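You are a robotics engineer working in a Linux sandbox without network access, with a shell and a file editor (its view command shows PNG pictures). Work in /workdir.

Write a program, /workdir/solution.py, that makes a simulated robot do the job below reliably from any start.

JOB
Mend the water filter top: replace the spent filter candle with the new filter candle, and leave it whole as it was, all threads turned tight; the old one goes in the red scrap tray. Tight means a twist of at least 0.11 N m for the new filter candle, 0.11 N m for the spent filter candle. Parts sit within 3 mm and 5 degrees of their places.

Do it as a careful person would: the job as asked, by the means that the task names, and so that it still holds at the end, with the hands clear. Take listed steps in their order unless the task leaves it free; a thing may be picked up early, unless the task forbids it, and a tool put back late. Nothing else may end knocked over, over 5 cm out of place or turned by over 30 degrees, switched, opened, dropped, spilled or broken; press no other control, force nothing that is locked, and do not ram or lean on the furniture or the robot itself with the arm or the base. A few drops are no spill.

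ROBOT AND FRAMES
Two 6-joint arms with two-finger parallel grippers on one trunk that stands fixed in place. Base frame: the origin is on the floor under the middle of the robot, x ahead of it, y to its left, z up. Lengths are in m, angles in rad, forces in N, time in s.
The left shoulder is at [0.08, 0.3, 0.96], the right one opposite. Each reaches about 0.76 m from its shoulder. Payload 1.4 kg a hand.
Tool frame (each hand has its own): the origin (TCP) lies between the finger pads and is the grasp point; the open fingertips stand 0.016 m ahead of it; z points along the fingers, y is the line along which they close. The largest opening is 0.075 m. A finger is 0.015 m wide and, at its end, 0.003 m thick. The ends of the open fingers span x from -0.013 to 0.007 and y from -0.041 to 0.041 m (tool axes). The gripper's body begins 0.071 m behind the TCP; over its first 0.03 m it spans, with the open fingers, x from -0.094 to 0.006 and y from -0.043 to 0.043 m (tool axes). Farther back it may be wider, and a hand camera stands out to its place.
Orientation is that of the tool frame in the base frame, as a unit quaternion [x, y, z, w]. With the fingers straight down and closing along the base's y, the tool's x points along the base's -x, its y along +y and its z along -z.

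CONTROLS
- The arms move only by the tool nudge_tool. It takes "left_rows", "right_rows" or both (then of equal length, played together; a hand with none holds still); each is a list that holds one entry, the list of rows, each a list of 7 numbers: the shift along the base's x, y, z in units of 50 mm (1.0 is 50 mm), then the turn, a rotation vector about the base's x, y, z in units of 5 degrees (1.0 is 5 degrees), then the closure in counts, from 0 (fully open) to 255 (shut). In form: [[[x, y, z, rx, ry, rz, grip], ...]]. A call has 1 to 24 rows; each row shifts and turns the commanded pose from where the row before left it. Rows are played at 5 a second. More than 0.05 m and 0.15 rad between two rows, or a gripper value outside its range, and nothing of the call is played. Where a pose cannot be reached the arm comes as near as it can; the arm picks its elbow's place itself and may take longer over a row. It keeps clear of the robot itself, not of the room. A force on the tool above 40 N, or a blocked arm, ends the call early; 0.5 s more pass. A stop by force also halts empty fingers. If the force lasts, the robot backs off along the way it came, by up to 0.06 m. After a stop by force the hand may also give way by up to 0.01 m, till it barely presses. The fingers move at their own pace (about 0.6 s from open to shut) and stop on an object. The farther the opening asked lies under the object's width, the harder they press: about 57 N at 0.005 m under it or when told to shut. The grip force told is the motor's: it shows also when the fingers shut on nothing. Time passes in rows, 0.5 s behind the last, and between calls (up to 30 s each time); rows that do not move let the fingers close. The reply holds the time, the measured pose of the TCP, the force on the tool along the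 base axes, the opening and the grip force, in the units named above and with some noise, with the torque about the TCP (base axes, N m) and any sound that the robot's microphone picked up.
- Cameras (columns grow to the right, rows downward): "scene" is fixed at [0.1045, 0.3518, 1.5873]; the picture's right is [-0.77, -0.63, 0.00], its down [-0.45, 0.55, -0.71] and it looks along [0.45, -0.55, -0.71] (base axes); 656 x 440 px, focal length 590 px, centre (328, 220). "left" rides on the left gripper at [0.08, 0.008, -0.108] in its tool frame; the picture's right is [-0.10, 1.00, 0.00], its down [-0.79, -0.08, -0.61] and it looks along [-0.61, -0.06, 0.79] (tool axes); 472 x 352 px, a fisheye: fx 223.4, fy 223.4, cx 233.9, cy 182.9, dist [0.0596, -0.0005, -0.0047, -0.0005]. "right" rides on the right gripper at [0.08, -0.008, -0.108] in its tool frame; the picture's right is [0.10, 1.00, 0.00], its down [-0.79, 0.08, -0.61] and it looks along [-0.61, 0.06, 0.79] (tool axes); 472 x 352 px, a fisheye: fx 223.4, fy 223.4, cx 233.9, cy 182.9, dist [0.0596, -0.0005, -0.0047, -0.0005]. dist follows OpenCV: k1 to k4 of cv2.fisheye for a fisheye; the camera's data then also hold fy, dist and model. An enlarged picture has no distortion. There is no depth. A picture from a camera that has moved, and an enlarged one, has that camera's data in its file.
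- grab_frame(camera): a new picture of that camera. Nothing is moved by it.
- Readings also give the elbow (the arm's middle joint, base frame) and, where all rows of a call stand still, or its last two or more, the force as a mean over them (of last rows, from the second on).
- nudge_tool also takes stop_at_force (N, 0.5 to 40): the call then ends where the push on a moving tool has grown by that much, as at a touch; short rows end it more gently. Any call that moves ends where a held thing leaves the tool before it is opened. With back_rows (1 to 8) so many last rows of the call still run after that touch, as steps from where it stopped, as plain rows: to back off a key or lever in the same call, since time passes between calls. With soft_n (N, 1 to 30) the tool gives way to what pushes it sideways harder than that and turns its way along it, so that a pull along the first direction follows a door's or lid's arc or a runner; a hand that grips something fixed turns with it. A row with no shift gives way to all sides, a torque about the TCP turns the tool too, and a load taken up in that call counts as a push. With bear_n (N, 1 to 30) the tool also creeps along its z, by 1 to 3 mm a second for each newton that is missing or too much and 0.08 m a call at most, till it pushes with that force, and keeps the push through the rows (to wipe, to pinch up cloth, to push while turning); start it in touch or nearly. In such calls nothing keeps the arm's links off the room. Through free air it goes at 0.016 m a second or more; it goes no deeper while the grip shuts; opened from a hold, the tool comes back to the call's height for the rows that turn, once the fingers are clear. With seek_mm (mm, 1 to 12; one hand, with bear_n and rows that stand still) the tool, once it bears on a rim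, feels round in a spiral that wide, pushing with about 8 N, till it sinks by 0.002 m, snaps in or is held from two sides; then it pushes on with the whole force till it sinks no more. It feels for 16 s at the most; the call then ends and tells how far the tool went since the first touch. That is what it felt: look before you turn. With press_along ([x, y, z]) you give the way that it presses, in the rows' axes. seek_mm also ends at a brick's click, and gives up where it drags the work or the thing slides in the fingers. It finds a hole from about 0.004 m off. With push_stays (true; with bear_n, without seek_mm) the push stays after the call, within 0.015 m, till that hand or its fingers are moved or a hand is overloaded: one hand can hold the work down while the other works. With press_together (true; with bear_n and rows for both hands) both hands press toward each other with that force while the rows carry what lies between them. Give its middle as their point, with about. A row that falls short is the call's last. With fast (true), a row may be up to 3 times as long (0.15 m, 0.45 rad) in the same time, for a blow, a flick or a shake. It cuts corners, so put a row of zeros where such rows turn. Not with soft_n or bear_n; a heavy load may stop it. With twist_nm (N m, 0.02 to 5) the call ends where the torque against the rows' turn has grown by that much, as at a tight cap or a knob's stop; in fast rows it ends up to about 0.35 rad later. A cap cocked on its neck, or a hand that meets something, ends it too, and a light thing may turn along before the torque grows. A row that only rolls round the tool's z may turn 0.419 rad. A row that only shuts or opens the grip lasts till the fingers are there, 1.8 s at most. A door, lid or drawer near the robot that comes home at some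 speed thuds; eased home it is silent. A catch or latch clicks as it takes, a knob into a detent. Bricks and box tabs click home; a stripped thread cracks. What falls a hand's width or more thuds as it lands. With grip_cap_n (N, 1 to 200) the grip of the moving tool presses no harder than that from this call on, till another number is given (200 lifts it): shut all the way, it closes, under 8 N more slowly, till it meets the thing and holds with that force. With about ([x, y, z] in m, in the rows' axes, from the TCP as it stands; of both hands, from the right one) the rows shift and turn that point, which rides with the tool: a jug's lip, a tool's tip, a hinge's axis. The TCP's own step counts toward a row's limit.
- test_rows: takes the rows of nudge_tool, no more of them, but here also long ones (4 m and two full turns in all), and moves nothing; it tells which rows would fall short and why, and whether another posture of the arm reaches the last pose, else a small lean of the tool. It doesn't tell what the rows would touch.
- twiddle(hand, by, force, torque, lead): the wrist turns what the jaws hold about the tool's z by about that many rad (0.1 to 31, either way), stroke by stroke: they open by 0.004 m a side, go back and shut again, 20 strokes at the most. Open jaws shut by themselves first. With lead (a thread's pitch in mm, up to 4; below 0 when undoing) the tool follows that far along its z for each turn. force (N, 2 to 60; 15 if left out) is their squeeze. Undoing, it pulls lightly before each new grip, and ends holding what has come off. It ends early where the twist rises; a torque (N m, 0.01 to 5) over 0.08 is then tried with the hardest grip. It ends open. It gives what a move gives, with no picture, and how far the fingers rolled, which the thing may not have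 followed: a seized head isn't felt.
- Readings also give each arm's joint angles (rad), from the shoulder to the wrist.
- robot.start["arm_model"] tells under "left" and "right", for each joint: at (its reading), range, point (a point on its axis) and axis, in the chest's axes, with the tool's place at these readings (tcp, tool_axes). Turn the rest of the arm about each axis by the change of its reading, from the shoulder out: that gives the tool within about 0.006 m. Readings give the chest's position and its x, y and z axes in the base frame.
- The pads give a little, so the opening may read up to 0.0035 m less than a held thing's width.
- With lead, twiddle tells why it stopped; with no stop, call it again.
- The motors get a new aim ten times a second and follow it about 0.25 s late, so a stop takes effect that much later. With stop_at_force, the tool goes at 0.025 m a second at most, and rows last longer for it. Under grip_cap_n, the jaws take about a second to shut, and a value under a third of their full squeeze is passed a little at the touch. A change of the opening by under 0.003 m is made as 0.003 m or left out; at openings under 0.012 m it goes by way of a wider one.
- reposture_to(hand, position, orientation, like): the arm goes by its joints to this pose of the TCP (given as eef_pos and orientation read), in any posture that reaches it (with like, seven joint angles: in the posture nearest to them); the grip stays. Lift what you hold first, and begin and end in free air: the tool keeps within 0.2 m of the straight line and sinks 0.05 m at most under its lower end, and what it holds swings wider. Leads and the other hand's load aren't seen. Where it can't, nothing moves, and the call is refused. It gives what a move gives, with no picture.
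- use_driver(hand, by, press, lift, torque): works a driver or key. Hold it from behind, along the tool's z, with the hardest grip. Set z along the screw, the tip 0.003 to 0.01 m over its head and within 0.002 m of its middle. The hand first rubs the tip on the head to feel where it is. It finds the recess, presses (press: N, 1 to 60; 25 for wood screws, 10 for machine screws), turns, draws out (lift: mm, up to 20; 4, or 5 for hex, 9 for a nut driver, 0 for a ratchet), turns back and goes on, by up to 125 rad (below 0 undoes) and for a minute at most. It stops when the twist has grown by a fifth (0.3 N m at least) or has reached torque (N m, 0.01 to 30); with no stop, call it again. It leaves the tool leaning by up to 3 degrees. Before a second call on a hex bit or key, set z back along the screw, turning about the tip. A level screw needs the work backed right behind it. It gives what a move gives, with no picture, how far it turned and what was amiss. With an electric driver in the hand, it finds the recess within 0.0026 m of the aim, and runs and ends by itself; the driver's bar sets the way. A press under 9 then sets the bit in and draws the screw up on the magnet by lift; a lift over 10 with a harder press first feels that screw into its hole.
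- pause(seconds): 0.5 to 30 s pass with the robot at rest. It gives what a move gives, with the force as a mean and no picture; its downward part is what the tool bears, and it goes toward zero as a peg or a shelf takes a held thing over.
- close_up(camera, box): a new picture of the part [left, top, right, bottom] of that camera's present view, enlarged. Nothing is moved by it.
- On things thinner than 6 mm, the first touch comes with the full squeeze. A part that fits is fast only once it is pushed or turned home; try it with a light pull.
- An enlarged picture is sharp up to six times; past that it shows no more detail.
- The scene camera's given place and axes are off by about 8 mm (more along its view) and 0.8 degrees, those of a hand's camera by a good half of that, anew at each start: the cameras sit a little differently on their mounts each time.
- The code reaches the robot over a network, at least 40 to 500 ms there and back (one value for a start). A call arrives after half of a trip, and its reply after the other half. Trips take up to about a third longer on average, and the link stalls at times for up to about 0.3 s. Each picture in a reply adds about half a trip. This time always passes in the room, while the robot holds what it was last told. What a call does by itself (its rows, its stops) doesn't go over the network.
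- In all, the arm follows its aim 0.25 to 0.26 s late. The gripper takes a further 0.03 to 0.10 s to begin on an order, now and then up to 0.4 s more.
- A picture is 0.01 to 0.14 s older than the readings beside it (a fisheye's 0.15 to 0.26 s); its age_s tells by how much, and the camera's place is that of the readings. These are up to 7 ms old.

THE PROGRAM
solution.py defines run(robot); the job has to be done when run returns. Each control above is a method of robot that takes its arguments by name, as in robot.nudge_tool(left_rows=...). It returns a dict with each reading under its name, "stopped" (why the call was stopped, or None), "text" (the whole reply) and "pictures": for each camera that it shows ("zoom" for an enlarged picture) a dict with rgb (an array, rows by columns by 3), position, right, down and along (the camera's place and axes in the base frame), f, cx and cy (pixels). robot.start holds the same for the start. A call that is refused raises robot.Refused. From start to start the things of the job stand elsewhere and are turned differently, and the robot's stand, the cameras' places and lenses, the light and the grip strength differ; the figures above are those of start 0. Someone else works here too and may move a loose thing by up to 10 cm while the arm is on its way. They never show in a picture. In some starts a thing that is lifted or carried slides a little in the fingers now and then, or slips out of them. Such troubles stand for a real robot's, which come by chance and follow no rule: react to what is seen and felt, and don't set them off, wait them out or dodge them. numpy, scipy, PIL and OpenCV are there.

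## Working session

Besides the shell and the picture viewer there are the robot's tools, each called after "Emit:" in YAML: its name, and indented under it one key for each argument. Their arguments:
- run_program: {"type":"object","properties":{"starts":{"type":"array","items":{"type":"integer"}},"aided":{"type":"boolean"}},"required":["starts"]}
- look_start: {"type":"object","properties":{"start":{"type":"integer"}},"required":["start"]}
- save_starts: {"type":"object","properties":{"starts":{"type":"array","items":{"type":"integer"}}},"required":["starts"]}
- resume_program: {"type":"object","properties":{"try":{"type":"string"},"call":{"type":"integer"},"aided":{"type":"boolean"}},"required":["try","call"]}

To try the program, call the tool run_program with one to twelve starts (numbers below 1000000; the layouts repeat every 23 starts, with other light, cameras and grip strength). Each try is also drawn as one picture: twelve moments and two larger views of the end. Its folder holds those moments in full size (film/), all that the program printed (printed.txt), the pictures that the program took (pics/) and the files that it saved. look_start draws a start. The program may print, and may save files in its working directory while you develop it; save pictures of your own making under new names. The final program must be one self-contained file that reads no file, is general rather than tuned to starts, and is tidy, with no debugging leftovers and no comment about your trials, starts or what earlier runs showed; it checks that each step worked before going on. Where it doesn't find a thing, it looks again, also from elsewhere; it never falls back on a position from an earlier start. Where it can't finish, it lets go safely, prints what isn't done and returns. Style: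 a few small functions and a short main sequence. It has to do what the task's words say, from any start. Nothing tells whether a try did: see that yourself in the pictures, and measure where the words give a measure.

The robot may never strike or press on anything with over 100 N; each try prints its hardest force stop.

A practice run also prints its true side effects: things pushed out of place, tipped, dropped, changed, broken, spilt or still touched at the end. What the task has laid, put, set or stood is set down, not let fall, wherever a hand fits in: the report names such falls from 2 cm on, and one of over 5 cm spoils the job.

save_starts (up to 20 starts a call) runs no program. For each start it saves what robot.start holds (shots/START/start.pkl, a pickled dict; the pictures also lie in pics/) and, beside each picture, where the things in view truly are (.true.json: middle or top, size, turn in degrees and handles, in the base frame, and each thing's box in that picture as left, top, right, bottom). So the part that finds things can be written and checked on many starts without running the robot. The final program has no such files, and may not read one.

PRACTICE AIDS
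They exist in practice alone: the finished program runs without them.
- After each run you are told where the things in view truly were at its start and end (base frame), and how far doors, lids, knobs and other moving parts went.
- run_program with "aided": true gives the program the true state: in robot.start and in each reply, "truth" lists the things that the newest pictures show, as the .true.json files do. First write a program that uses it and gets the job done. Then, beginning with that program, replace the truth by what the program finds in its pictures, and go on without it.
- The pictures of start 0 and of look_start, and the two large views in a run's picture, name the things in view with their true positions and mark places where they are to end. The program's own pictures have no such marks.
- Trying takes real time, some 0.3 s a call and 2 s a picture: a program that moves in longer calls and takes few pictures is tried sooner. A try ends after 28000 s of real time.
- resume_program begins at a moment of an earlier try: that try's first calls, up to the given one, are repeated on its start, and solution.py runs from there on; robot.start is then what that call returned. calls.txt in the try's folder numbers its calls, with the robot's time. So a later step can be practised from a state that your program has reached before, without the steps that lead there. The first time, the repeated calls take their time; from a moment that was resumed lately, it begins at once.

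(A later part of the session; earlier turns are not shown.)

```bash
cd /workdir && cat src/e_job*
```

```text
# ---------------------------------------------------------------- handling

ASIDE = np.array([(0, 0, 0), (2, 0, 0), (-2, 0, 0), (0, 2, 0), (0, -2, 0)]) / 1000  # where a part that stands high is tried


def upright(arm, point, turn=0.0):
    """The pose of a standing part that faces away from the arm's shoulder."""
    return pose(point, (arm.heading(point) + turn) * UP)


def lying(point, heading):
    """The pose of a candle on its side over a point, with its dome toward the heading."""
    return pose(point + 0.027 * UP, heading * UP) @ pose(turn=(0, 94.5 * DEG, 0)) @ pose(-0.0345 * UP)


def seat_of(arm, part, chamber):
    return upright(arm, chamber[:3, 3] * [1, 1, 0] + part.seat * UP)


def clear_height(arm):
    """The tool's height at which the hand and its load pass over the chamber."""
    return max(0.14, arm.load.seat + 0.04) + arm.load.grip[2, 3] if arm.load else SAFE


def travel(arm, goal, **options):
    """Go up, across and down."""
    ends = arm.placed(arm.target), goal
    level = clear_height(arm) if norm(step(*ends)[:2]) > 0.08 else max(T[2, 3] for T in ends)
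    arm.move(*[raised(T, level - T[2, 3]) for T in ends if T[2, 3] < level - 0.01], goal, **options)


def opening_for(part):
    return max(part.width + 0.013, 0.05)


def close_on(arm, part, at, grip):
    """Grip a part; the fingers bring it into the plane between them."""
    arm.move(at @ grip, pace=0.5, within=0.0013)
    arm.jaws(0)
    if abs(arm.gap() - part.width) > 0.003:
        raise Trouble(f"the fingers missed the {part.name}")
    arm.load, arm.hold = part, stepped(grip, step(grip, inv(at) @ arm.where()) * [1, 0, 1, 0, 1, 0])


def pick(arm, part, at, grip, away=0.04 * UP):
    """Stop short of a part, look where it is, and grip it."""
    arm.jaws(opening_for(part))
    for _ in range(3):
        travel(arm, stepped(at @ grip, away), within=0.003)
        seen, share = search(arm.look(), part, [at])
        if share < 0.6 * part.least:
            raise Trouble(f"the {part.name} is not where it was")
        shift = step(at, seen)[:3]
        at = seen if abs(at[2, 2]) < 0.5 else stepped(at, shift)
        if norm(shift) < 0.008:
            break
    close_on(arm, part, at, grip)
    return at


def take(arm, part, places):
    """Find a standing part and grip it, unless it is in the hand."""
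    if not arm.load:
        places[part] = find(arm, part, [upright(arm, places[part][:3, 3])])
        places[part] = pick(arm, part, upright(arm, places[part][:3, 3]), part.grip)


def check_hold(arm):
    """Measure how the part sits in the fingers; returns the rest of the picture."""
    part, view = arm.load, arm.look()
    if abs(arm.gap() - part.width) > 0.004:
        raise Trouble(f"the {part.name} has left the fingers")
    swing = 0.7 if part in (SPENT, FRESH) else 3  # a candle's outline hardly shows its lean
    at, share = refine(view, part, arm.carried(), (3, 1, 4, 0.7, swing, 0.1))
    if share > 0.6 * part.least:
        arm.hold = inv(at) @ arm.where()
    return hide_load(view, arm)


def hover(arm, goal, height):
    travel(arm, raised(goal, height) @ arm.hold, within=0.003)
    return check_hold(arm)


def insert(arm, goal):
    """Line the held part up and lower it till it is just over its goal; tells whether it got there."""
    tool = raised(goal, 0.0015) @ arm.hold
    arm.move(raised(tool, arm.load.entry), pace=0.5, within=0.0015)
    arm.push(tool, pace=0.25)
    if arm.where()[2, 3] > tool[2, 3] + 0.008:
        return False
    if norm(step(arm.where(), tool)[:2]) > 0.001:
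        arm.move(tool, within=0.0012)
    return True


def let_go(arm, away=0.045 * UP):
    opening = opening_for(arm.load) if arm.load else min(arm.gap() + 0.013, OPEN)
    here, arm.load = arm.where(), None
    arm.jaws(opening)
    arm.move(stepped(here, away), pace=0.6)


def set_down(arm, goal, places):
    """Lower the held part till it rests, let go and see that it stays."""
    part, tool = arm.load, goal @ arm.hold
    arm.move(raised(tool, 0.015), pace=0.5, within=0.004)
    arm.push(raised(tool, -0.001), pace=0.25, press=1)
    arm.relax()
    places[part] = arm.carried()
    let_go(arm)
    places[part], share = refine(arm.look(), part, places[part], (5, 5, 4, 3, 3, 0.1))
    if share < 0.6 * part.least:
        raise Trouble(f"the {part.name} has not stayed where it was put")


def free_spot(arm, part, places, wish):
    """The level spot nearest to the wish that has room round it and is easy to reach."""
    spots = square(50, 0.01) + [0, round(wish[1], 2), 0]
    beside = abs(spots[:, 1]) > BOARD.size[1] / 2 + part.radius + 0.012
    spots[beside, 2] = -BOARD.size[2]
    free = (beside | (abs(spots[:, 1]) < BOARD.size[1] / 2 - 0.025)) & (abs(spots[:, 0] + 0.025) < 0.12)
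    free &= norm(spots[:, :2] - arm.shoulder()) > 0.27
    for thing, at in places.items():
        if thing is not part:
            free &= norm(spots[:, :2] - at[:2, 3]) > thing.radius + part.radius + 0.015
    for spot in sorted(spots[free], key=lambda spot: norm(spot - wish)):
        if arm.room(upright(arm, spot) @ part.grip) > 0.12:
            return spot
    raise Trouble(f"there is no room for the {part.name}")


def set_aside(arm, places):
    """Stand the held part beside the chamber."""
    goal = upright(arm, free_spot(arm, arm.load, places, places[CHAMBER][:3, 3] + PARKING.get(arm.load, (0, 0.3, 0))))
    hover(arm, goal, 0.025)
    set_down(arm, goal, places)


def line_up(arm, places):
    """Hold a candle or the cage over the chamber and look at both; returns the part's seat."""
    view = hover(arm, seat_of(arm, arm.load, places[CHAMBER]), 0.09)
    at, share = search(view, CHAMBER, [places[CHAMBER]])
    if share < CHAMBER.least:
        raise Trouble("the chamber is not where it was")
    return seat_of(arm, arm.load, at)


# ---------------------------------------------------------------- turning the candle

STROKES = 6  # half turns that the thread takes
TIGHT = 0.15  # N m, with a margin over what is asked


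def headings(start, end):
    return np.linspace(start, end, int(abs(end - start) / 8) + 2)[1:] * DEG


def twist(arm, axis, start, end, press):
    """Turn the held candle, pressing down so that the chamber stays; returns the torque that bends the wrist."""
    arm.push(*[upright(arm, axis, turn) @ arm.hold for turn in headings(start, end)], press=press)
    return abs(arm.target - arm.joints())[5] * STIFFNESS[5]


def regrip(arm, axis, start, end):
    """Open, swing back round the standing candle and grip it again."""
    part, arm.load = arm.load, None
    arm.relax()
    arm.jaws(opening_for(part))
    arm.move(*[upright(arm, axis, turn) @ part.grip for turn in headings(start, end)])
    close_on(arm, part, upright(arm, axis, end * DEG), part.grip)


def comes_off(arm, axis):
    """Pull lightly at the candle, and lift it if it feels free; set it back unless the chamber is seen to stay."""
    arm.relax()
    here, sag, chamber = arm.where(), arm.sag, pose(axis * [1, 1, 0])
    arm.push(raised(here, 0.014), pace=0.4)
    arm.call("pause", seconds=0.5)
    if arm.read("contact_force")[2] > -4.5:
        arm.move(raised(here, 0.04), pace=0.4, within=0.003)
        view = hide_load(arm.look(), arm)
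        stays, follows = (search(view, CHAMBER, [raised(chamber, rise)]) for rise in (0, 0.04))
        if max(stays, follows, key=lambda found: found[1])[0][2, 3] < 0.02:
            return True
    arm.sag = sag
    arm.push(here, pace=0.4)
    return False


# ---------------------------------------------------------------- the steps

PARKING = {LID: (-0.14, -0.34, 0), DISH: (-0.11, -0.15, 0), CAGE: (-0.14, 0, 0)}  # wished for, from the chamber
SIDE_GRIPS = [grip_at(36, lean) for lean in (115, 107)]
END_FOR_END = pose(0.072 * UP, (np.pi, 0, 0))
MEETING = pose((0.42, 0, 0.93), (40 * DEG, 0, 0)) @ pose(turn=-75 * DEG * UP)  # the candle's pose, base frame


def calibrate(arm, places, other):
    """Learn the camera's place on the hand, the joints' offsets and the board's place."""
    for hand in other, arm:
        travel(hand, hand.home())
    if places:
        arm.errors[6:], arm.doubt[6:, 6:] = other.errors[6:], np.eye(3) * 0.02 ** 2
    calibrate_mount(arm, arm.look(hide=False))
    find_board(arm, arm.look())
    seen = 0
    for x, y, turn in (-0.12, 0.15, 0), (-0.06, 0.33, 60), (-0.06, 0.33, -60):
        goal = viewpoint(arm, arm.mirror * (x, y, 0), arm.mirror[1] * turn * DEG) @ pose(-0.04 * UP)
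        seen += calibrate_joints(arm, look_from(arm, goal))
    if seen < 2:
        raise Trouble("the work board is not to be made out")


def survey(arm, places):
    """Find the tray, and the filter top by its lid."""
    places[TRAY] = find(arm, TRAY, [pose((0, 0.05, 0), turn * UP) for turn in np.arange(0, 180, 12) * DEG])
    places[LID] = find(arm, LID, [pose((0, -BOARD.size[1] / 4, LID.seat))])
    places[CHAMBER] = pose(places[LID][:3, 3] * [1, 1, 0])


def follow_chamber(arm, places, top):
    """Look again where the chamber stands, by the thing that is uppermost in it."""
    shift = step(places[top], find(arm, top, [places[top]]))[:3] * [1, 1, 0]
    for thing in {top, CHAMBER}:
        places[thing] = stepped(places[thing], shift)


def take_out(arm, places, part):
    places.setdefault(part, seat_of(arm, part, places[CHAMBER]))
    take(arm, part, places)
    if places[part][2, 3] > part.seat - 0.006:
        places[CHAMBER] = pose(places[part][:3, 3] * [1, 1, 0])


def lift_out(arm, places, part):
    """Lift a part off its seat and stand it beside the chamber."""
    take_out(arm, places, part)
    set_aside(arm, places)


def unscrew(arm, places):
    take_out(arm, places, SPENT)
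    axis, start, press = seat_of(arm, SPENT, places[CHAMBER])[:3, 3], 0, 12
    for stroke in range(2 * STROKES):
        press = 12 if twist(arm, axis, start, 90, press) > TIGHT else 2
        if stroke >= STROKES and comes_off(arm, axis):
            return arm.move(upright(arm, axis + 0.06 * UP) @ arm.hold)
        axis, start = axis + min(0.001, SPENT.seat + 0.006 - axis[2]) * UP, -90
        regrip(arm, axis, 90, -90)
    raise Trouble("the spent candle does not come off")


def scrap(arm, places):
    """Stand the spent candle in the tray, tipped onto its stub and the edge of its foot."""
    take(arm, SPENT, places)
    places[TRAY] = find(arm, TRAY, [places[TRAY]])
    goal = upright(arm, places[TRAY][:3, 3] * [1, 1, 0]) @ pose((0, -0.013, 0.0065), (-22 * DEG, 0, 0))
    if refine(hover(arm, goal, 0.035), TRAY, places[TRAY])[1] < 0.7 * TRAY.least:
        raise Trouble("the scrap tray is not where it was")
    set_down(arm, goal, places)


def best_grip(arm, at, flip=np.eye(4)):
    """The side grip on a lying candle that leaves the joints most room: that room, the candle's pose, the grip."""
    options = [(at @ pose(turn=spin * DEG * UP), flip @ grip, abs(spin)) for spin in (0, 15, -15) for grip in SIDE_GRIPS]
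    return max(((min(arm.room(at @ grip, raised(at @ grip, 0.045)), 0.25) - spin / 200, at, grip) for at, grip, spin in options),
               key=lambda option: option[0])


def fetch(arm, places):
    """Pick up the new candle with the camera at its stub's end; turn it round first where that is out of reach."""
    for _ in range(3):
        point = apply(places[FRESH], 0.0345 * UP) * [1, 1, 0] if FRESH in places else np.array([0, 0.28, 0])
        places[FRESH] = find(arm, FRESH, [lying(point, turn) for turn in np.arange(0, 360, 20) * DEG])
        room, at, grip = best_grip(arm, places[FRESH])
        if room > 0.01:
            pick(arm, FRESH, at, grip, 0.05 * UP)
            return arm.move(raised(arm.where(), 0.06), pace=0.6)
        pick(arm, FRESH, *best_grip(arm, places[FRESH], END_FOR_END)[1:], 0.05 * UP)
        spot = free_spot(arm, FRESH, places, np.array([-0.01, 0.3, 0]))
        goals = [lying(spot, arm.heading(spot) + turn * DEG) for turn in (80, -80, 95, -95)]
        goal = max(goals, key=lambda goal: min(arm.room(goal @ arm.hold), best_grip(arm, goal)[0]))
        arm.move(raised(arm.where(), 0.05), pace=0.6)
        arm.move(*arm.swing(raised(goal, 0.05) @ arm.hold))
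        set_down(arm, goal, places)
    raise Trouble("the new candle lies out of reach")


def hand_over(taker, places, giver):
    """The right hand takes the new candle by its dome, with its fingers across those of the left."""
    if not giver.load:
        fetch(giver, places)
    giver.move(*giver.swing(pose(giver.errors[6:]) @ MEETING @ giver.hold), within=0.004)
    check_hold(giver)
    at = giver.carried() @ pose(turn=90 * DEG * UP)
    taker.move(*taker.swing(stepped(at @ FRESH.grip, 0.08 * at[:3, 2])))
    pick(taker, FRESH, at, FRESH.grip, 0.035 * at[:3, 2])
    let_go(giver, -0.07 * giver.where()[:3, 2])
    giver.move(*giver.swing(giver.home()))
    taker.move(*taker.swing(viewpoint(taker, places[CHAMBER][:3, 3] + CHAMBER.height * UP)))


def start_thread(arm, places, other):
    """Set the new candle's stub into the hole and give a quarter turn, till a pull shows that the thread has taken."""
    if not arm.load:
        hand_over(arm, places, other)
    follow_chamber(arm, places, CHAMBER)
    for aside in ASIDE:
        seat = line_up(arm, places)[:3, 3]
        axis = seat + aside + 0.006 * UP
        if insert(arm, upright(arm, axis)):
            twist(arm, axis, 0, -90, press=5)
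            if not comes_off(arm, seat):
                places[FRESH] = upright(arm, axis)
                return let_go(arm, 0.03 * UP)
    raise Trouble("the thread of the new candle does not take")


def tighten(arm, places):
    """Screw the candle down, the last of it in small steps, till the torque has grown and stays so."""
    take(arm, FRESH, places)
    axis, start, torques = seat_of(arm, FRESH, places[FRESH])[:3, 3] + 0.005 * UP, 0, []
    for stroke in range(2 * STROKES):
        size = start + 90 if stroke < STROKES - 1 else 9
        for end in range(start - size, -91, -size):
            torques.append(twist(arm, axis, end + size, end, press=5))
            tight = min(np.median(torques), 0.08) + TIGHT
            if torques[-1] > tight and twist(arm, axis, end, end - 3, press=10) > tight:
                arm.relax()
                return let_go(arm, 0.03 * UP)
        axis, start = axis - min(0.001, axis[2] - FRESH.seat) * UP, 90
        regrip(arm, axis, -90, 90)
    raise Trouble("the new candle does not get tight")


def check_candle(arm, places):
    """See that the new candle stands screwed down; it marks the middle of the chamber."""
    places[FRESH] = find(arm, FRESH, [seat_of(arm, FRESH, places[FRESH])])
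    places[CHAMBER] = pose(places[FRESH][:3, 3] * [1, 1, 0])


def seat_part(arm, places, goal):
    part = arm.load
    if not any(insert(arm, stepped(goal, aside)) for aside in ASIDE):
        raise Trouble(f"the {part.name} does not go down")
    places[part] = goal
    let_go(arm)


def put_back(arm, places, part, below):
    """Bring a part back to its seat, over the one below it."""
    if arm.load:
        set_aside(arm, places)
        follow_chamber(arm, places, below)
    take(arm, part, places)
    seen = line_up(arm, places) if part is CAGE else find(arm, below, [places[below]])
    if norm(step(places[CHAMBER], seen)[:2]) > 0.015:
        raise Trouble("the chamber is not where it was")
    goal = seen if part is CAGE else seat_of(arm, part, places[CHAMBER])
    if part is not CAGE:
        hover(arm, goal, part.entry + 0.015)
    seat_part(arm, places, goal)


def centre(arm, places, part):
    """Look how a part sits in the chamber, and shift it till it is in the middle."""
    goal = seat = seat_of(arm, part, places[CHAMBER])
    for leeway in np.linspace(0.0017, 0.0027, 6):
        if not arm.load:
            places[part] = find(arm, part, [seat])
            miss = step(places[part], seat)
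            if norm(miss[:2]) < leeway and abs(miss[2]) < 0.006 and norm(miss[3:5]) < 4 * DEG:
                return
            goal = seat_of(arm, part, stepped(pick(arm, part, upright(arm, places[part][:3, 3]), part.grip), miss))
        seat_part(arm, places, goal)
    raise Trouble(f"the {part.name} does not sit right")


def back_off(arm, places):
    """After a failed step: lift a part that is under way, and let go of anything else."""
    part = arm.load
    under_way = part and norm(step(places[part], arm.carried())[:3]) > 0.012
    if under_way and abs(arm.gap() - part.width) < 0.004:
        return arm.move(raised(arm.where(), 0.03), pace=0.5)
    if under_way:
        places[part] = upright(arm, arm.carried()[:3, 3] * [1, 1, 0])
    if part or arm.grip == 255:
        let_go(arm)


def attempt(task, arms, places):
    for tries_left in 2, 1, 0:
        try:
            return task()
        except Trouble as trouble:
            print(trouble)
            for arm in arms:
                back_off(arm, places)
            if not tries_left:
                raise


def withdraw(arm, places):
    """Set down what the hand still holds, and take the hand away."""
    try:
        if arm.load:
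            set_aside(arm, places)
        travel(arm, arm.home())
    except (Trouble, arm.robot.Refused) as trouble:
        print(f"The {arm.side} hand is not clear: {trouble}")


def run(robot):
    readings, places = dict(robot.start), {}
    left, right = arms = Arm(robot, "left", readings), Arm(robot, "right", readings)
    steps = [
        ("set up the right arm", calibrate, right, left),
        ("find the filter top", survey, right),
        ("take off the lid", lift_out, right, LID),
        ("take out the dish", lift_out, right, DISH),
        ("take out the cage", lift_out, right, CAGE),
        ("unscrew the spent candle", unscrew, right),
        ("put it in the scrap tray", scrap, right),
        ("set up the left arm", calibrate, left, right),
        ("fit the new candle", start_thread, right, left),
        ("screw it tight", tighten, right),
        ("check it", check_candle, right),
        ("put back the cage", put_back, right, CAGE, FRESH),
        ("centre the cage", centre, right, CAGE),
        ("put back the dish", put_back, right, DISH, CAGE),
        ("centre the dish", centre, right, DISH),
        ("put back the lid", put_back, right, LID, DISH),
        ("centre the lid", centre, right, LID),
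    ]
    try:
        while steps:
            _, task, arm, *more = steps[0]
            attempt(lambda: task(arm, places, *more), arms, places)
            del steps[0]
    except (Trouble, robot.Refused) as trouble:
        print(f"Stopped: {trouble}. Not done:", "; ".join(name for name, *_ in steps))
    for arm in arms:
        withdraw(arm, places)
```

```bash
cd /workdir && ls dev tmp runs | head -150; cat dev/mk.sh dev/d.sh; cat dev/rec2.py
```

```text
dev:
bl.py
bundle.py
cam.py
cm.py
d.sh
e1.py
e2.py
e3.py
e4.py
e5.py
e6.py
e7.py
ev.py
fv.py
ho.py
ih.py
jm.py
jm2.py
jm3.py
jm4.py
jm5.py
kin.py
lg.py
lib.py
mk.sh
mock.py
mock0.py
model0.py
o1.py
o2.py
o3.py
o4.py
o5.py
o6.py
p1.py
p2.py
p3.py
p4.py
pl.py
pp.py
reach.py
rec.py
rec2.py
s1.py
shape.py
slip.py
stiff.py
sv.py
t1.py
t2.py
tm.py
tr.py
xlib.py

runs:
002_start0
003_start0
004_start0
005_start0
006_start0
007_start0
008_start0
009_start0
010_start0
011_start0
011_start3
011_start7
012_start23
012_start24
012_start25
012_start26
012_start27
012_start28
012_start29
012_start30
012_start31
012_start32
012_start33
012_start34
013_start0
013_start3
014_start0
014_start3
014_start7
014_start8
015_start46
015_start47
015_start48
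015_start49
015_start50
015_start51
015_start52
015_start53
015_start54
015_start55
015_start56
015_start57

tmp:
a.png
b.png
bias.py
d.py
e14.py
extra.pkl
ho2.py
hv.py
jm.pkl
log.pkl
m0.txt
m1.txt
m10.txt
m2.txt
m3.txt
m4.txt
m5.txt
m6.txt
m7.txt
m8.txt
m9.txt
o.txt
rim.py
vp.py
cd /workdir; cat src/[a-e]_*.py ${1:+dev/$1.py} > solution.py; python3 -m py_compile solution.py; wc -l solution.py
# d.sh RUN from to
awk -v a=$2 -v b=$3 '$1>=a && $1<=b' /workdir/runs/$1/dev.txt | sed -E 's/ +/ /g; s/\[ /[/g; s/ \]/]/g; s/\. / /g; s/\.\]/]/g; s/-0 /0 /g' | cut -c1-${4:-230}


# ---- development recorder
import pickle as _pk, time as _tm, sys as _sys, traceback as _tb
np.set_printoptions(precision=1, suppress=True, linewidth=220)
_NAMES={'lid':'chamber lid','strainer dish':'strainer dish','candle cage':'candle cage','spent candle':'spent filter candle','new candle':'new filter candle','chamber':'filter chamber','scrap tray':'scrap tray'}
class Rec:
    def __init__(s, robot):
        s._r=robot; s.start=robot.start; s.Refused=robot.Refused; s.log=[('start',{},robot.start,0)]; s.truth={}; s.t0=_tm.time(); s._note(robot.start); s.views=[]; s.fits=[]; s.out=open('dev.txt','w'); s.rd=dict(robot.start); s.snaps=[]
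    def _note(s,rep):
        for t in rep.get('truth') or []: s.truth[t['name']]=t
    def __getattr__(s,name):
        def call(**kw):
            rep=getattr(s._r,name)(**kw); s._note(rep); s.rd.update(rep); s.log.append((name,kw,rep,_tm.time()-s.t0))
            snd=[l for l in rep.get('text','').split('\n') if 'sound' in l or 'heard' in l or 'microphone' in l]
            if rep.get('stopped') or snd: s.say('!!',rep.get('stopped'),snd)
            return rep
        return call
    def say(s,*a):
        st=[f.name for f in _tb.extract_stack()[:-1] if f.name in _TASKS]
        print(len(s.log)-1,'%.0f'%s.rd['time_s'],'.'.join(st),*a,file=s.out,flush=True)
    def true(s,thing):
        t=s.truth.get(_NAMES.get(thing.name)); b=s.truth.get('filter work board')
        if not t or not b or 'centre' not in t: return ''
        return 'T%s y%d t%d'%((np.array(t['centre'])-b['centre']+[0,0,.001])*1000,t['yaw'],t['tilt'])
_TASKS=[k for k,v in list(globals().items()) if callable(v) and getattr(v,'__module__','')==__name__ and k not in('attempt','run','look_from','search','refine','fit','Rec')]
_run=run
def run(robot):
    rec=Rec(robot); G=globals(); state={'depth':0}
    def wrap(name,after,owner=None):
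        old=getattr(owner,name) if owner else G[name]
        def new(*a,**k):
            state['depth']+=name=='search'
            try: r=old(*a,**k)
            finally: state['depth']-=name=='search'
            after(r,*a,**k); return r
        new.__name__=name
        setattr(owner,name,new) if owner else G.__setitem__(name,new)
    def looked(v,arm,**k):
        v.index=len(rec.log)-1; rec.views.append((v.index,'.'.join(f.name for f in _tb.extract_stack() if f.name in _TASKS),arm.side,v.camera,arm.mount,arm.gap()))
    def fitted(r,view,thing,guess,*a,**k):
        if state['depth']: return
        T,s=r; rec.fits.append((view.index,thing.name,T,s,guess if isinstance(guess,np.ndarray) else guess[0],np.packbits(view.usable),dict(rec.truth.get(_NAMES.get(thing.name)) or {})))
        c=apply(T,thing.height/2*UP)*1000; z=T[:3,2]
        rec.say('SEE',thing.name[:7],'%.2f'%s,c,'tilt',z[:2]/DEG if z[2]>.9 else 'az%.0f el%.0f'%(np.arctan2(z[1],z[0])/DEG,np.arcsin(z[2])/DEG),rec.true(thing),rec.true(CHAMBER) if thing not in(CHAMBER,TRAY) and abs(c[1]+200)<60 else '')
    def st(a): return 'at',a.where()[:3,3]*1000,'miss',step(a.where(),a.placed(a.target))[:3]*1000,'e',(a.target-a.joints())/DEG,'F',a.read('contact_force'),'Tz',a.read('torque')[2],'g%.1f'%(a.gap()*1000)
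    wrap('look',looked,Arm); wrap('refine',fitted); wrap('search',fitted)
    def pushed(r,a,*g,**k):
        if _sys._getframe(2).f_code.co_name not in('move','relax'): rec.say('PUSH',k.get('press',''),*st(a))
    wrap('push',pushed,Arm)
    def moved(r,a,*g,**k):
        m=step(a.where(),g[-1])
        if norm(m[:3])>max(min(k.get('within',1),.012),.002) or norm(m[3:])>3*DEG: rec.say('MOVE short',m[:3]*1000,m[3:]/DEG,'room %.2f'%a.room(g[-1]),*st(a))
    wrap('move',moved,Arm)
    wrap('close_on',lambda r,a,p,at,g: rec.say('GRIP',*st(a),'off',step(g,a.hold)[:3]*1000))
    wrap('calibrate_joints',lambda r,a,v: rec.say(a.side,r,a.errors[:6]/DEG,a.errors[6:]*1000))
    wrap('calibrate_mount',lambda r,a,v: rec.say(a.side,r,a.mount[:3,3]*1000))
    wrap('relax',lambda r,a: rec.say('RELAX',a.where()[:3,3]*1000,rec.true(a.load) if a.load else ''),Arm)
    wrap('comes_off',lambda r,a,x: rec.say('OFF',r,*st(a),rec.true(CHAMBER)))
    wrap('insert',lambda r,a,g: rec.say('INS',r,a.carried()[:3,3]*1000,'goal',g[:3,3]*1000,rec.true(a.load),rec.true(CHAMBER),'F',a.read('contact_force')))
    wrap('back_off',lambda r,a,p: rec.say('BACK',a.side,_sys.exc_info()[1]))
    try: _run(rec)
    finally:
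        print('calls',len(rec.log),'pictures',len(rec.views),'time',rec.rd['time_s'],'real %.0f'%(_tm.time()-rec.t0))
        _pk.dump(rec.log,open('log.pkl','wb')); _pk.dump({'views':rec.views,'fits':rec.fits},open('extra.pkl','wb'))
```

```bash
cd /workdir && cat dev/lib.py dev/fv.py dev/tr.py tmp/bias.py; python3 tmp/bias.py 015
```

```text
import sys,pickle,glob,json,time
for f in sorted(glob.glob('/workdir/src/[a-d]_*.py')): exec(compile(open(f).read(),f,'exec'))
sys.path.insert(0,'/workdir/dev'); from cam import grid
np.set_printoptions(precision=4,suppress=True,linewidth=200)
class Pin(View):
    def __init__(s,p,camera):
        View.__init__(s,dict(p,dist=[0,0,0,0]),camera); s.lens=np.tan; s.usable[2:-2,2:-2]=1
class FakeArm:
    def __init__(s,m,g): s.mount=m; s.gap=lambda:g
def frame(p): T=np.eye(4); T[:3,:3]=np.transpose([p['right'],p['down'],p['along']]); T[:3,3]=p['position']; return T
def views(run):
    log=pickle.load(open(run+'/log.pkl','rb')); ex=pickle.load(open(run+'/extra.pkl','rb')); out={}; last={}
    for i,tag,side,C,m,g in ex['views']:
        p=list(log[i][2]['pictures'].values())[0]
        if side.startswith('zoom'):
            s=side[4:]; st=log[0][2] if 'left' in log[0][2]['pictures'] else pickle.load(open('/workdir/shots/'+run.split('start')[1]+'/start.pkl','rb')); full=st['pictures'][s]
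            rd={}
            for e in log[:i]: rd.update(e[2])
            def rp(r): return pose(r[s+'_eef_pos'],Rotation.from_quat(r[s+'_orientation']).as_rotvec())
            told=rp(rd)@inv(rp(st))@frame(full)
            v=Pin(p,C@inv(told)@frame(p) if told is not None else C)
        else: v=hide_hand(View(p,C),FakeArm(m,g))
        v.tag=f'{i} {tag} {side}'; v.mount=m; out[i]=v
    return out
def show(v,items,scale=2,crop=True,size=472):
    im=cv2.resize(v.rgb,None,fx=scale,fy=scale,interpolation=cv2.INTER_CUBIC); P=[]
    for part,T in items:
        S=inv(v.camera)@T; s=part.outline(inv(S)[:3,3]); px,ac=v.across(apply(S,s[:,:3]),s[:,3:6]@S[:3,:3].T); f,g=v.edges(px,ac,s[:,6:],2)
        ok=g&(norm(f-px)<1); se=v.sees(px)
        for p,o,e in zip(px,ok,se):
            if e: cv2.circle(im,tuple(((p+.5)*scale*16-8).astype(int)),12,(0,255,0) if o else (255,0,255),-1,cv2.LINE_AA,4); P.append(p)
    if crop and P:
        P=np.array(P)*scale; c=(P.min(0)+P.max(0))/2; h=max((P.max(0)-P.min(0)).max()/2+15,40); k=size/(2*h)
        im=cv2.warpAffine(im,np.array([[k,0,size/2-k*c[0]],[0,k,size/2-k*c[1]]]),(size,size),flags=cv2.INTER_LINEAR)
    cv2.putText(im,v.tag,(3,14),0,.5,(255,255,0)); return im
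exec(open('/workdir/dev/lib.py').read())
# fv.py RUN cols size index...
ALL={t.name:t for t in(LID,DISH,CAGE,CHAMBER,SPENT,FRESH,TRAY)}
ims=[]; cols=int(sys.argv[1]); size=int(sys.argv[2])
for a in sys.argv[3:]:
    if 'start' in a:
        run='/workdir/runs/'+a; V=views(run); F=pickle.load(open(run+'/extra.pkl','rb'))['fits']; continue
    i=int(a.rstrip('f')); v=V[i]; last={}
    for f in F:
        if f[0]==i: last[f[1]]=f
    v.tag='%d '%i+' '.join('%.2f'%f[3] for f in last.values())
    if a.endswith('f') or not last: ims.append(cv2.resize(show(v,[(ALL[n],f[2]) for n,f in last.items()],crop=False),(size*4//3,size),interpolation=cv2.INTER_AREA))
    else:
        for n,f in last.items():
            v.usable=np.unpackbits(f[5])[:v.usable.size].reshape(v.usable.shape); ims.append(show(v,[(ALL[n],f[2])],size=size))
grid(ims,cols,'/workdir/tmp/a.png')
import pickle,sys,numpy as np
# tr.py RUN a b name...  : truth of things whenever it changes
L=pickle.load(open(f'/workdir/runs/{sys.argv[1]}/log.pkl','rb')); a,b=int(sys.argv[2]),int(sys.argv[3]); names=sys.argv[4:]
T={}; last=None
for i,(n,kw,rep,t) in enumerate(L):
    for x in rep.get('truth') or []: T[x['name']]=x
    if a<=i<=b and rep.get('truth'):
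        B=np.array(T['filter work board']['centre'])
        s=' | '.join('%s %s y%d t%d'%(k[:8],((np.array(v['centre'])-B+[0,0,.001])*1000).round().astype(int),v['yaw'],v['tilt']) for nm in names for k,v in T.items() if k.startswith(nm))
        if s!=last: print(i,n[:5],s)
        last=s
import re,sys,glob,numpy as np
np.set_printoptions(precision=1,suppress=True,linewidth=200)
for d in sorted(glob.glob('runs/%s_start*'%sys.argv[1])):
    rows={}
    for l in open(d+'/dev.txt'):
        m=re.match(r'(\d+) \d+ (\S+) SEE (.{3,7}?) (\d\.\d\d) \[(.*?)\].*?T\[(.*?)\]',l)
        if not m: continue
        i,st,name,sh,e,t=m.groups(); e=np.array(e.split(),float); t=np.array(t.split(),float)
        if abs(t[1]+200)>40 or abs(t[0])>40 or float(sh)<.45: continue
        k=(name[:4],st.split('.')[0][:3]+'.'+st.split('.')[-1][:5])
        rows.setdefault(k,[]).append((e-t)[:2])
    print(d)
    for kind in 'find','pick','check':
        print('  ',kind,' '.join('%s/%s%s'%(k[0],k[1][:3],np.mean(v,0)) for k,v in rows.items() if k[1][4:]==kind))
runs/015_start46
   find lid/sur[0.8 0.4] lid/lif[0.9 0. ] stra/lif[-0.9 -0.3] cand/lif[ 2.1 -0.1] spen/uns[1.8 0.3] cham/sta[-0.5 -0.6] new /tig[ 2.6 -0.2] new /che[ 1.7 -0.3] cand/cen[2.2 0.2] cand/put[-3.3 34.8]
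   pick lid/lif[ 0.4 -1.5] stra/lif[ 0.2 -0.8] cand/lif[ 2.1 -0.5] spen/uns[-0.1 -0.7] new /tig[ 0.4 -2.6] cand/cen[ 2.3 -0.3]
   check new /sta[-0.2 -3.6] cand/put[ 0.4 -2. ]
runs/015_start47
   find lid/sur[0.8 2.9] lid/lif[0.5 2.8] stra/lif[-1.2  2.3] cand/lif[-0.7  2.8] spen/uns[-0.6  3.5] cham/sta[1.7 6.8] new /tig[-0.4  2.7] new /che[-0.5  2.3] cand/cen[-1.2  3.2] cand/put[ 2.7 11.2] stra/cen[-1.4  2.8] stra/put[1.1 1.6] lid/cen[0.2 2.7]
   pick lid/lif[0.5 2.4] stra/lif[-0.7  3.2] cand/lif[0.5 2.6] spen/uns[-2.   2.9] new /tig[-2.4  2. ] cand/cen[0.9 4. ] lid/cen[0.3 3.1]
   check new /sta[-1.4  1.1] cand/put[1.5 4.2] stra/put[-0.8  2.9] lid/put[0.2 0.9]
runs/015_start48
   find lid/sur[1.2 3.2] lid/lif[1.3 3.2] stra/lif[0. 3.] cand/lif[0.  3.7] spen/uns[-1.3  3.7]
   pick lid/lif[1.1 4. ] stra/lif[0.7 2.2] cand/lif[2.1 5.1] spen/uns[-0.8  3.2]
   check 
runs/015_start49
   find lid/sur[0.  1.2] lid/lif[0.  1.4] stra/lif[-0.7  0.8] cand/lif[1.  0.8] spen/uns[0.3 0.5] cham/sta[5.2 2.4] new /tig[0.3 0.8] new /che[1.2 1. ] cand/cen[1.  0.9]
   pick lid/lif[0.4 0.5] stra/lif[1.2 1. ] cand/lif[1.7 1. ] spen/uns[-0.8 -1.2] new /tig[-0.2 -0.8] cand/cen[1.9 0.7]
   check new /sta[-1.3 -0.9] cand/put[1.4 1.8]
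runs/015_start50
   find lid/sur[-0.5  0.7] lid/lif[-0.9  1.1] stra/lif[-2.6  0.6] cand/lif[-0.9  0.4] spen/uns[-1.8  0. ] cham/sta[4.  1.4] new /tig[0.2 0.8] new /che[-1.   0.2]
   pick lid/lif[-0.6  1.3] stra/lif[-0.5  0.3] cand/lif[0.6 0.2] spen/uns[-1.8 -2. ] new /tig[ 2.  -1.9]
   check new /sta[-2.3 -2.2]
runs/015_start51
   find lid/sur[0.3 2.8] lid/lif[0.  2.8] stra/lif[-1.5  1.8] cand/lif[-1.   2.9] spen/uns[-1.7  2.5] cham/sta[4.7 4.1] new /tig[3.5 2.8] new /che[0.7 2.4] cand/cen[-0.3  2.5] cand/put[45.9 70. ]
   pick lid/lif[0.3 3.1] stra/lif[-0.5  1.6] cand/lif[1.3 3.7] spen/uns[-0.6  1.1] new /tig[-0.5  2.6] cand/cen[1.5 2.3]
   check new /sta[-2.   2.1] cand/put[-0.7  2.6]
runs/015_start52
   find lid/sur[-0.4  0.4] lid/lif[-0.4 -0.3] stra/lif[-1.7 -0.8] cand/lif[-0.5  0.4] spen/uns[-0.9 -0.3] cham/sta[3.  2.3] new /tig[ 0.6 -0.2] new /che[-13.  -11.7] cand/cen[ 0.  -0.2] cand/put[20.  22.4]
   pick lid/lif[-0.4 -2.7] stra/lif[-0.5 -1.2] cand/lif[ 1.2 -0.4] spen/uns[-0.3 -3. ] new /tig[ 0.  -1.7] cand/cen[ 1.1 -0.6]
   check new /sta[-2.1 -2.9] cand/put[-0.7 -1.4]
runs/015_start53
   find lid/sur[0.9 3.4] lid/lif[0.7 3.8] stra/lif[-0.8  3.7] cand/lif[-0.9  3.5] spen/uns[-1.9  4. ] cham/sta[2.1 6.5] new /tig[1.3 4. ] new /che[0.8 3.7] cand/cen[-0.5  3.7] cand/put[-7.4 28.3] stra/cen[-0.7  3.9] stra/put[3.  2.8] lid/put[0.1 3.5] lid/cen[1.3 3.6]
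   pick lid/lif[0.1 3.3] stra/lif[-1.7  2.8] cand/lif[-0.8  3.6] spen/uns[-2.7  2.8] new /tig[-2.   2.3] cand/cen[-0.7  5.2] stra/cen[-1.4  2.4] lid/put[-0.3  3.8]
   check new /sta[-2.4  2.6] cand/put[-0.7  3.4] stra/put[-1.7  4. ] lid/put[2.1 5.4]
runs/015_start54
   find lid/sur[-0.6  1.6] lid/lif[-0.6  0.9] stra/lif[-3.  1.] cand/lif[-2.6  0.4] spen/uns[-1.5  0.2] cham/sta[5.1 3.9] new /tig[0.2 0.9] new /che[-0.4  0.9] cand/cen[-2.5  0.6] cand/put[ 1.4 24.8]
   pick lid/lif[ 0.1 -0.9] stra/lif[-0.1  0.4] cand/lif[ 1.4 -1.1] spen/uns[ 0.2 -0.4] new /tig[0.3 0.1] cand/cen[ 1.8 -0.5]
   check new /sta[-0.8  0.6] cand/put[0.6 1.1]
runs/015_start55
   find lid/sur[-1.1 -1. ] lid/lif[-1.  -1.1] stra/lif[-2.7 -1.4] cand/lif[-1.8 -1.1] spen/uns[-1.6 -1.1] cham/sta[2.9 0.2] new /tig[ 3.  -0.9] new /che[-2.5  2. ] cand/cen[-1.5 -0.9] cand/put[22.6 -0.4]
   pick lid/lif[-0.1 -2.7] stra/lif[-0.4 -2. ] cand/lif[ 0.7 -2.3] spen/uns[-0.8 -1.7] new /tig[ 0.1 -3.8] cand/cen[ 0.6 -1.1]
   check new /sta[-1.8 -4.6] cand/put[-0.5 -1.8]
runs/015_start56
   find lid/sur[0.8 3.7] lid/lif[0.5 3.6] stra/lif[-1.   3.2] cand/lif[-0.9  3.4] spen/uns[-1.1  3.5] cham/sta[-0.3  1.9] new /tig[0.5 4. ] new /che[-0.4  3.7] cand/cen[-0.8  3.6] cand/put[38.9 40.1]
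   pick lid/lif[1.1 4.1] stra/lif[-0.1  3.4] cand/lif[0.8 4.2] spen/uns[-1.2  1.4] new /tig[-0.7  3.3]
   check new /sta[-0.8  2.4] cand/put[1.3 1. ]
runs/015_start57
   find lid/sur[-0.5  0.2] lid/lif[-1.2 -0.4] stra/lif[-2.3 -0.4] cand/lif[-0.5  0.1] spen/uns[-1.9  0. ] cham/sta[4.8 3.3] new /tig[ 0.8 -0. ] new /che[ 0.4 -0.8]
   pick lid/lif[ 0.6 -1.4] stra/lif[0.1 0.1] cand/lif[1.8 0.7] spen/uns[-0.3 -0.7] new /tig[ 0.3 -0.8]
   check new /sta[-1.  -0.1]
```

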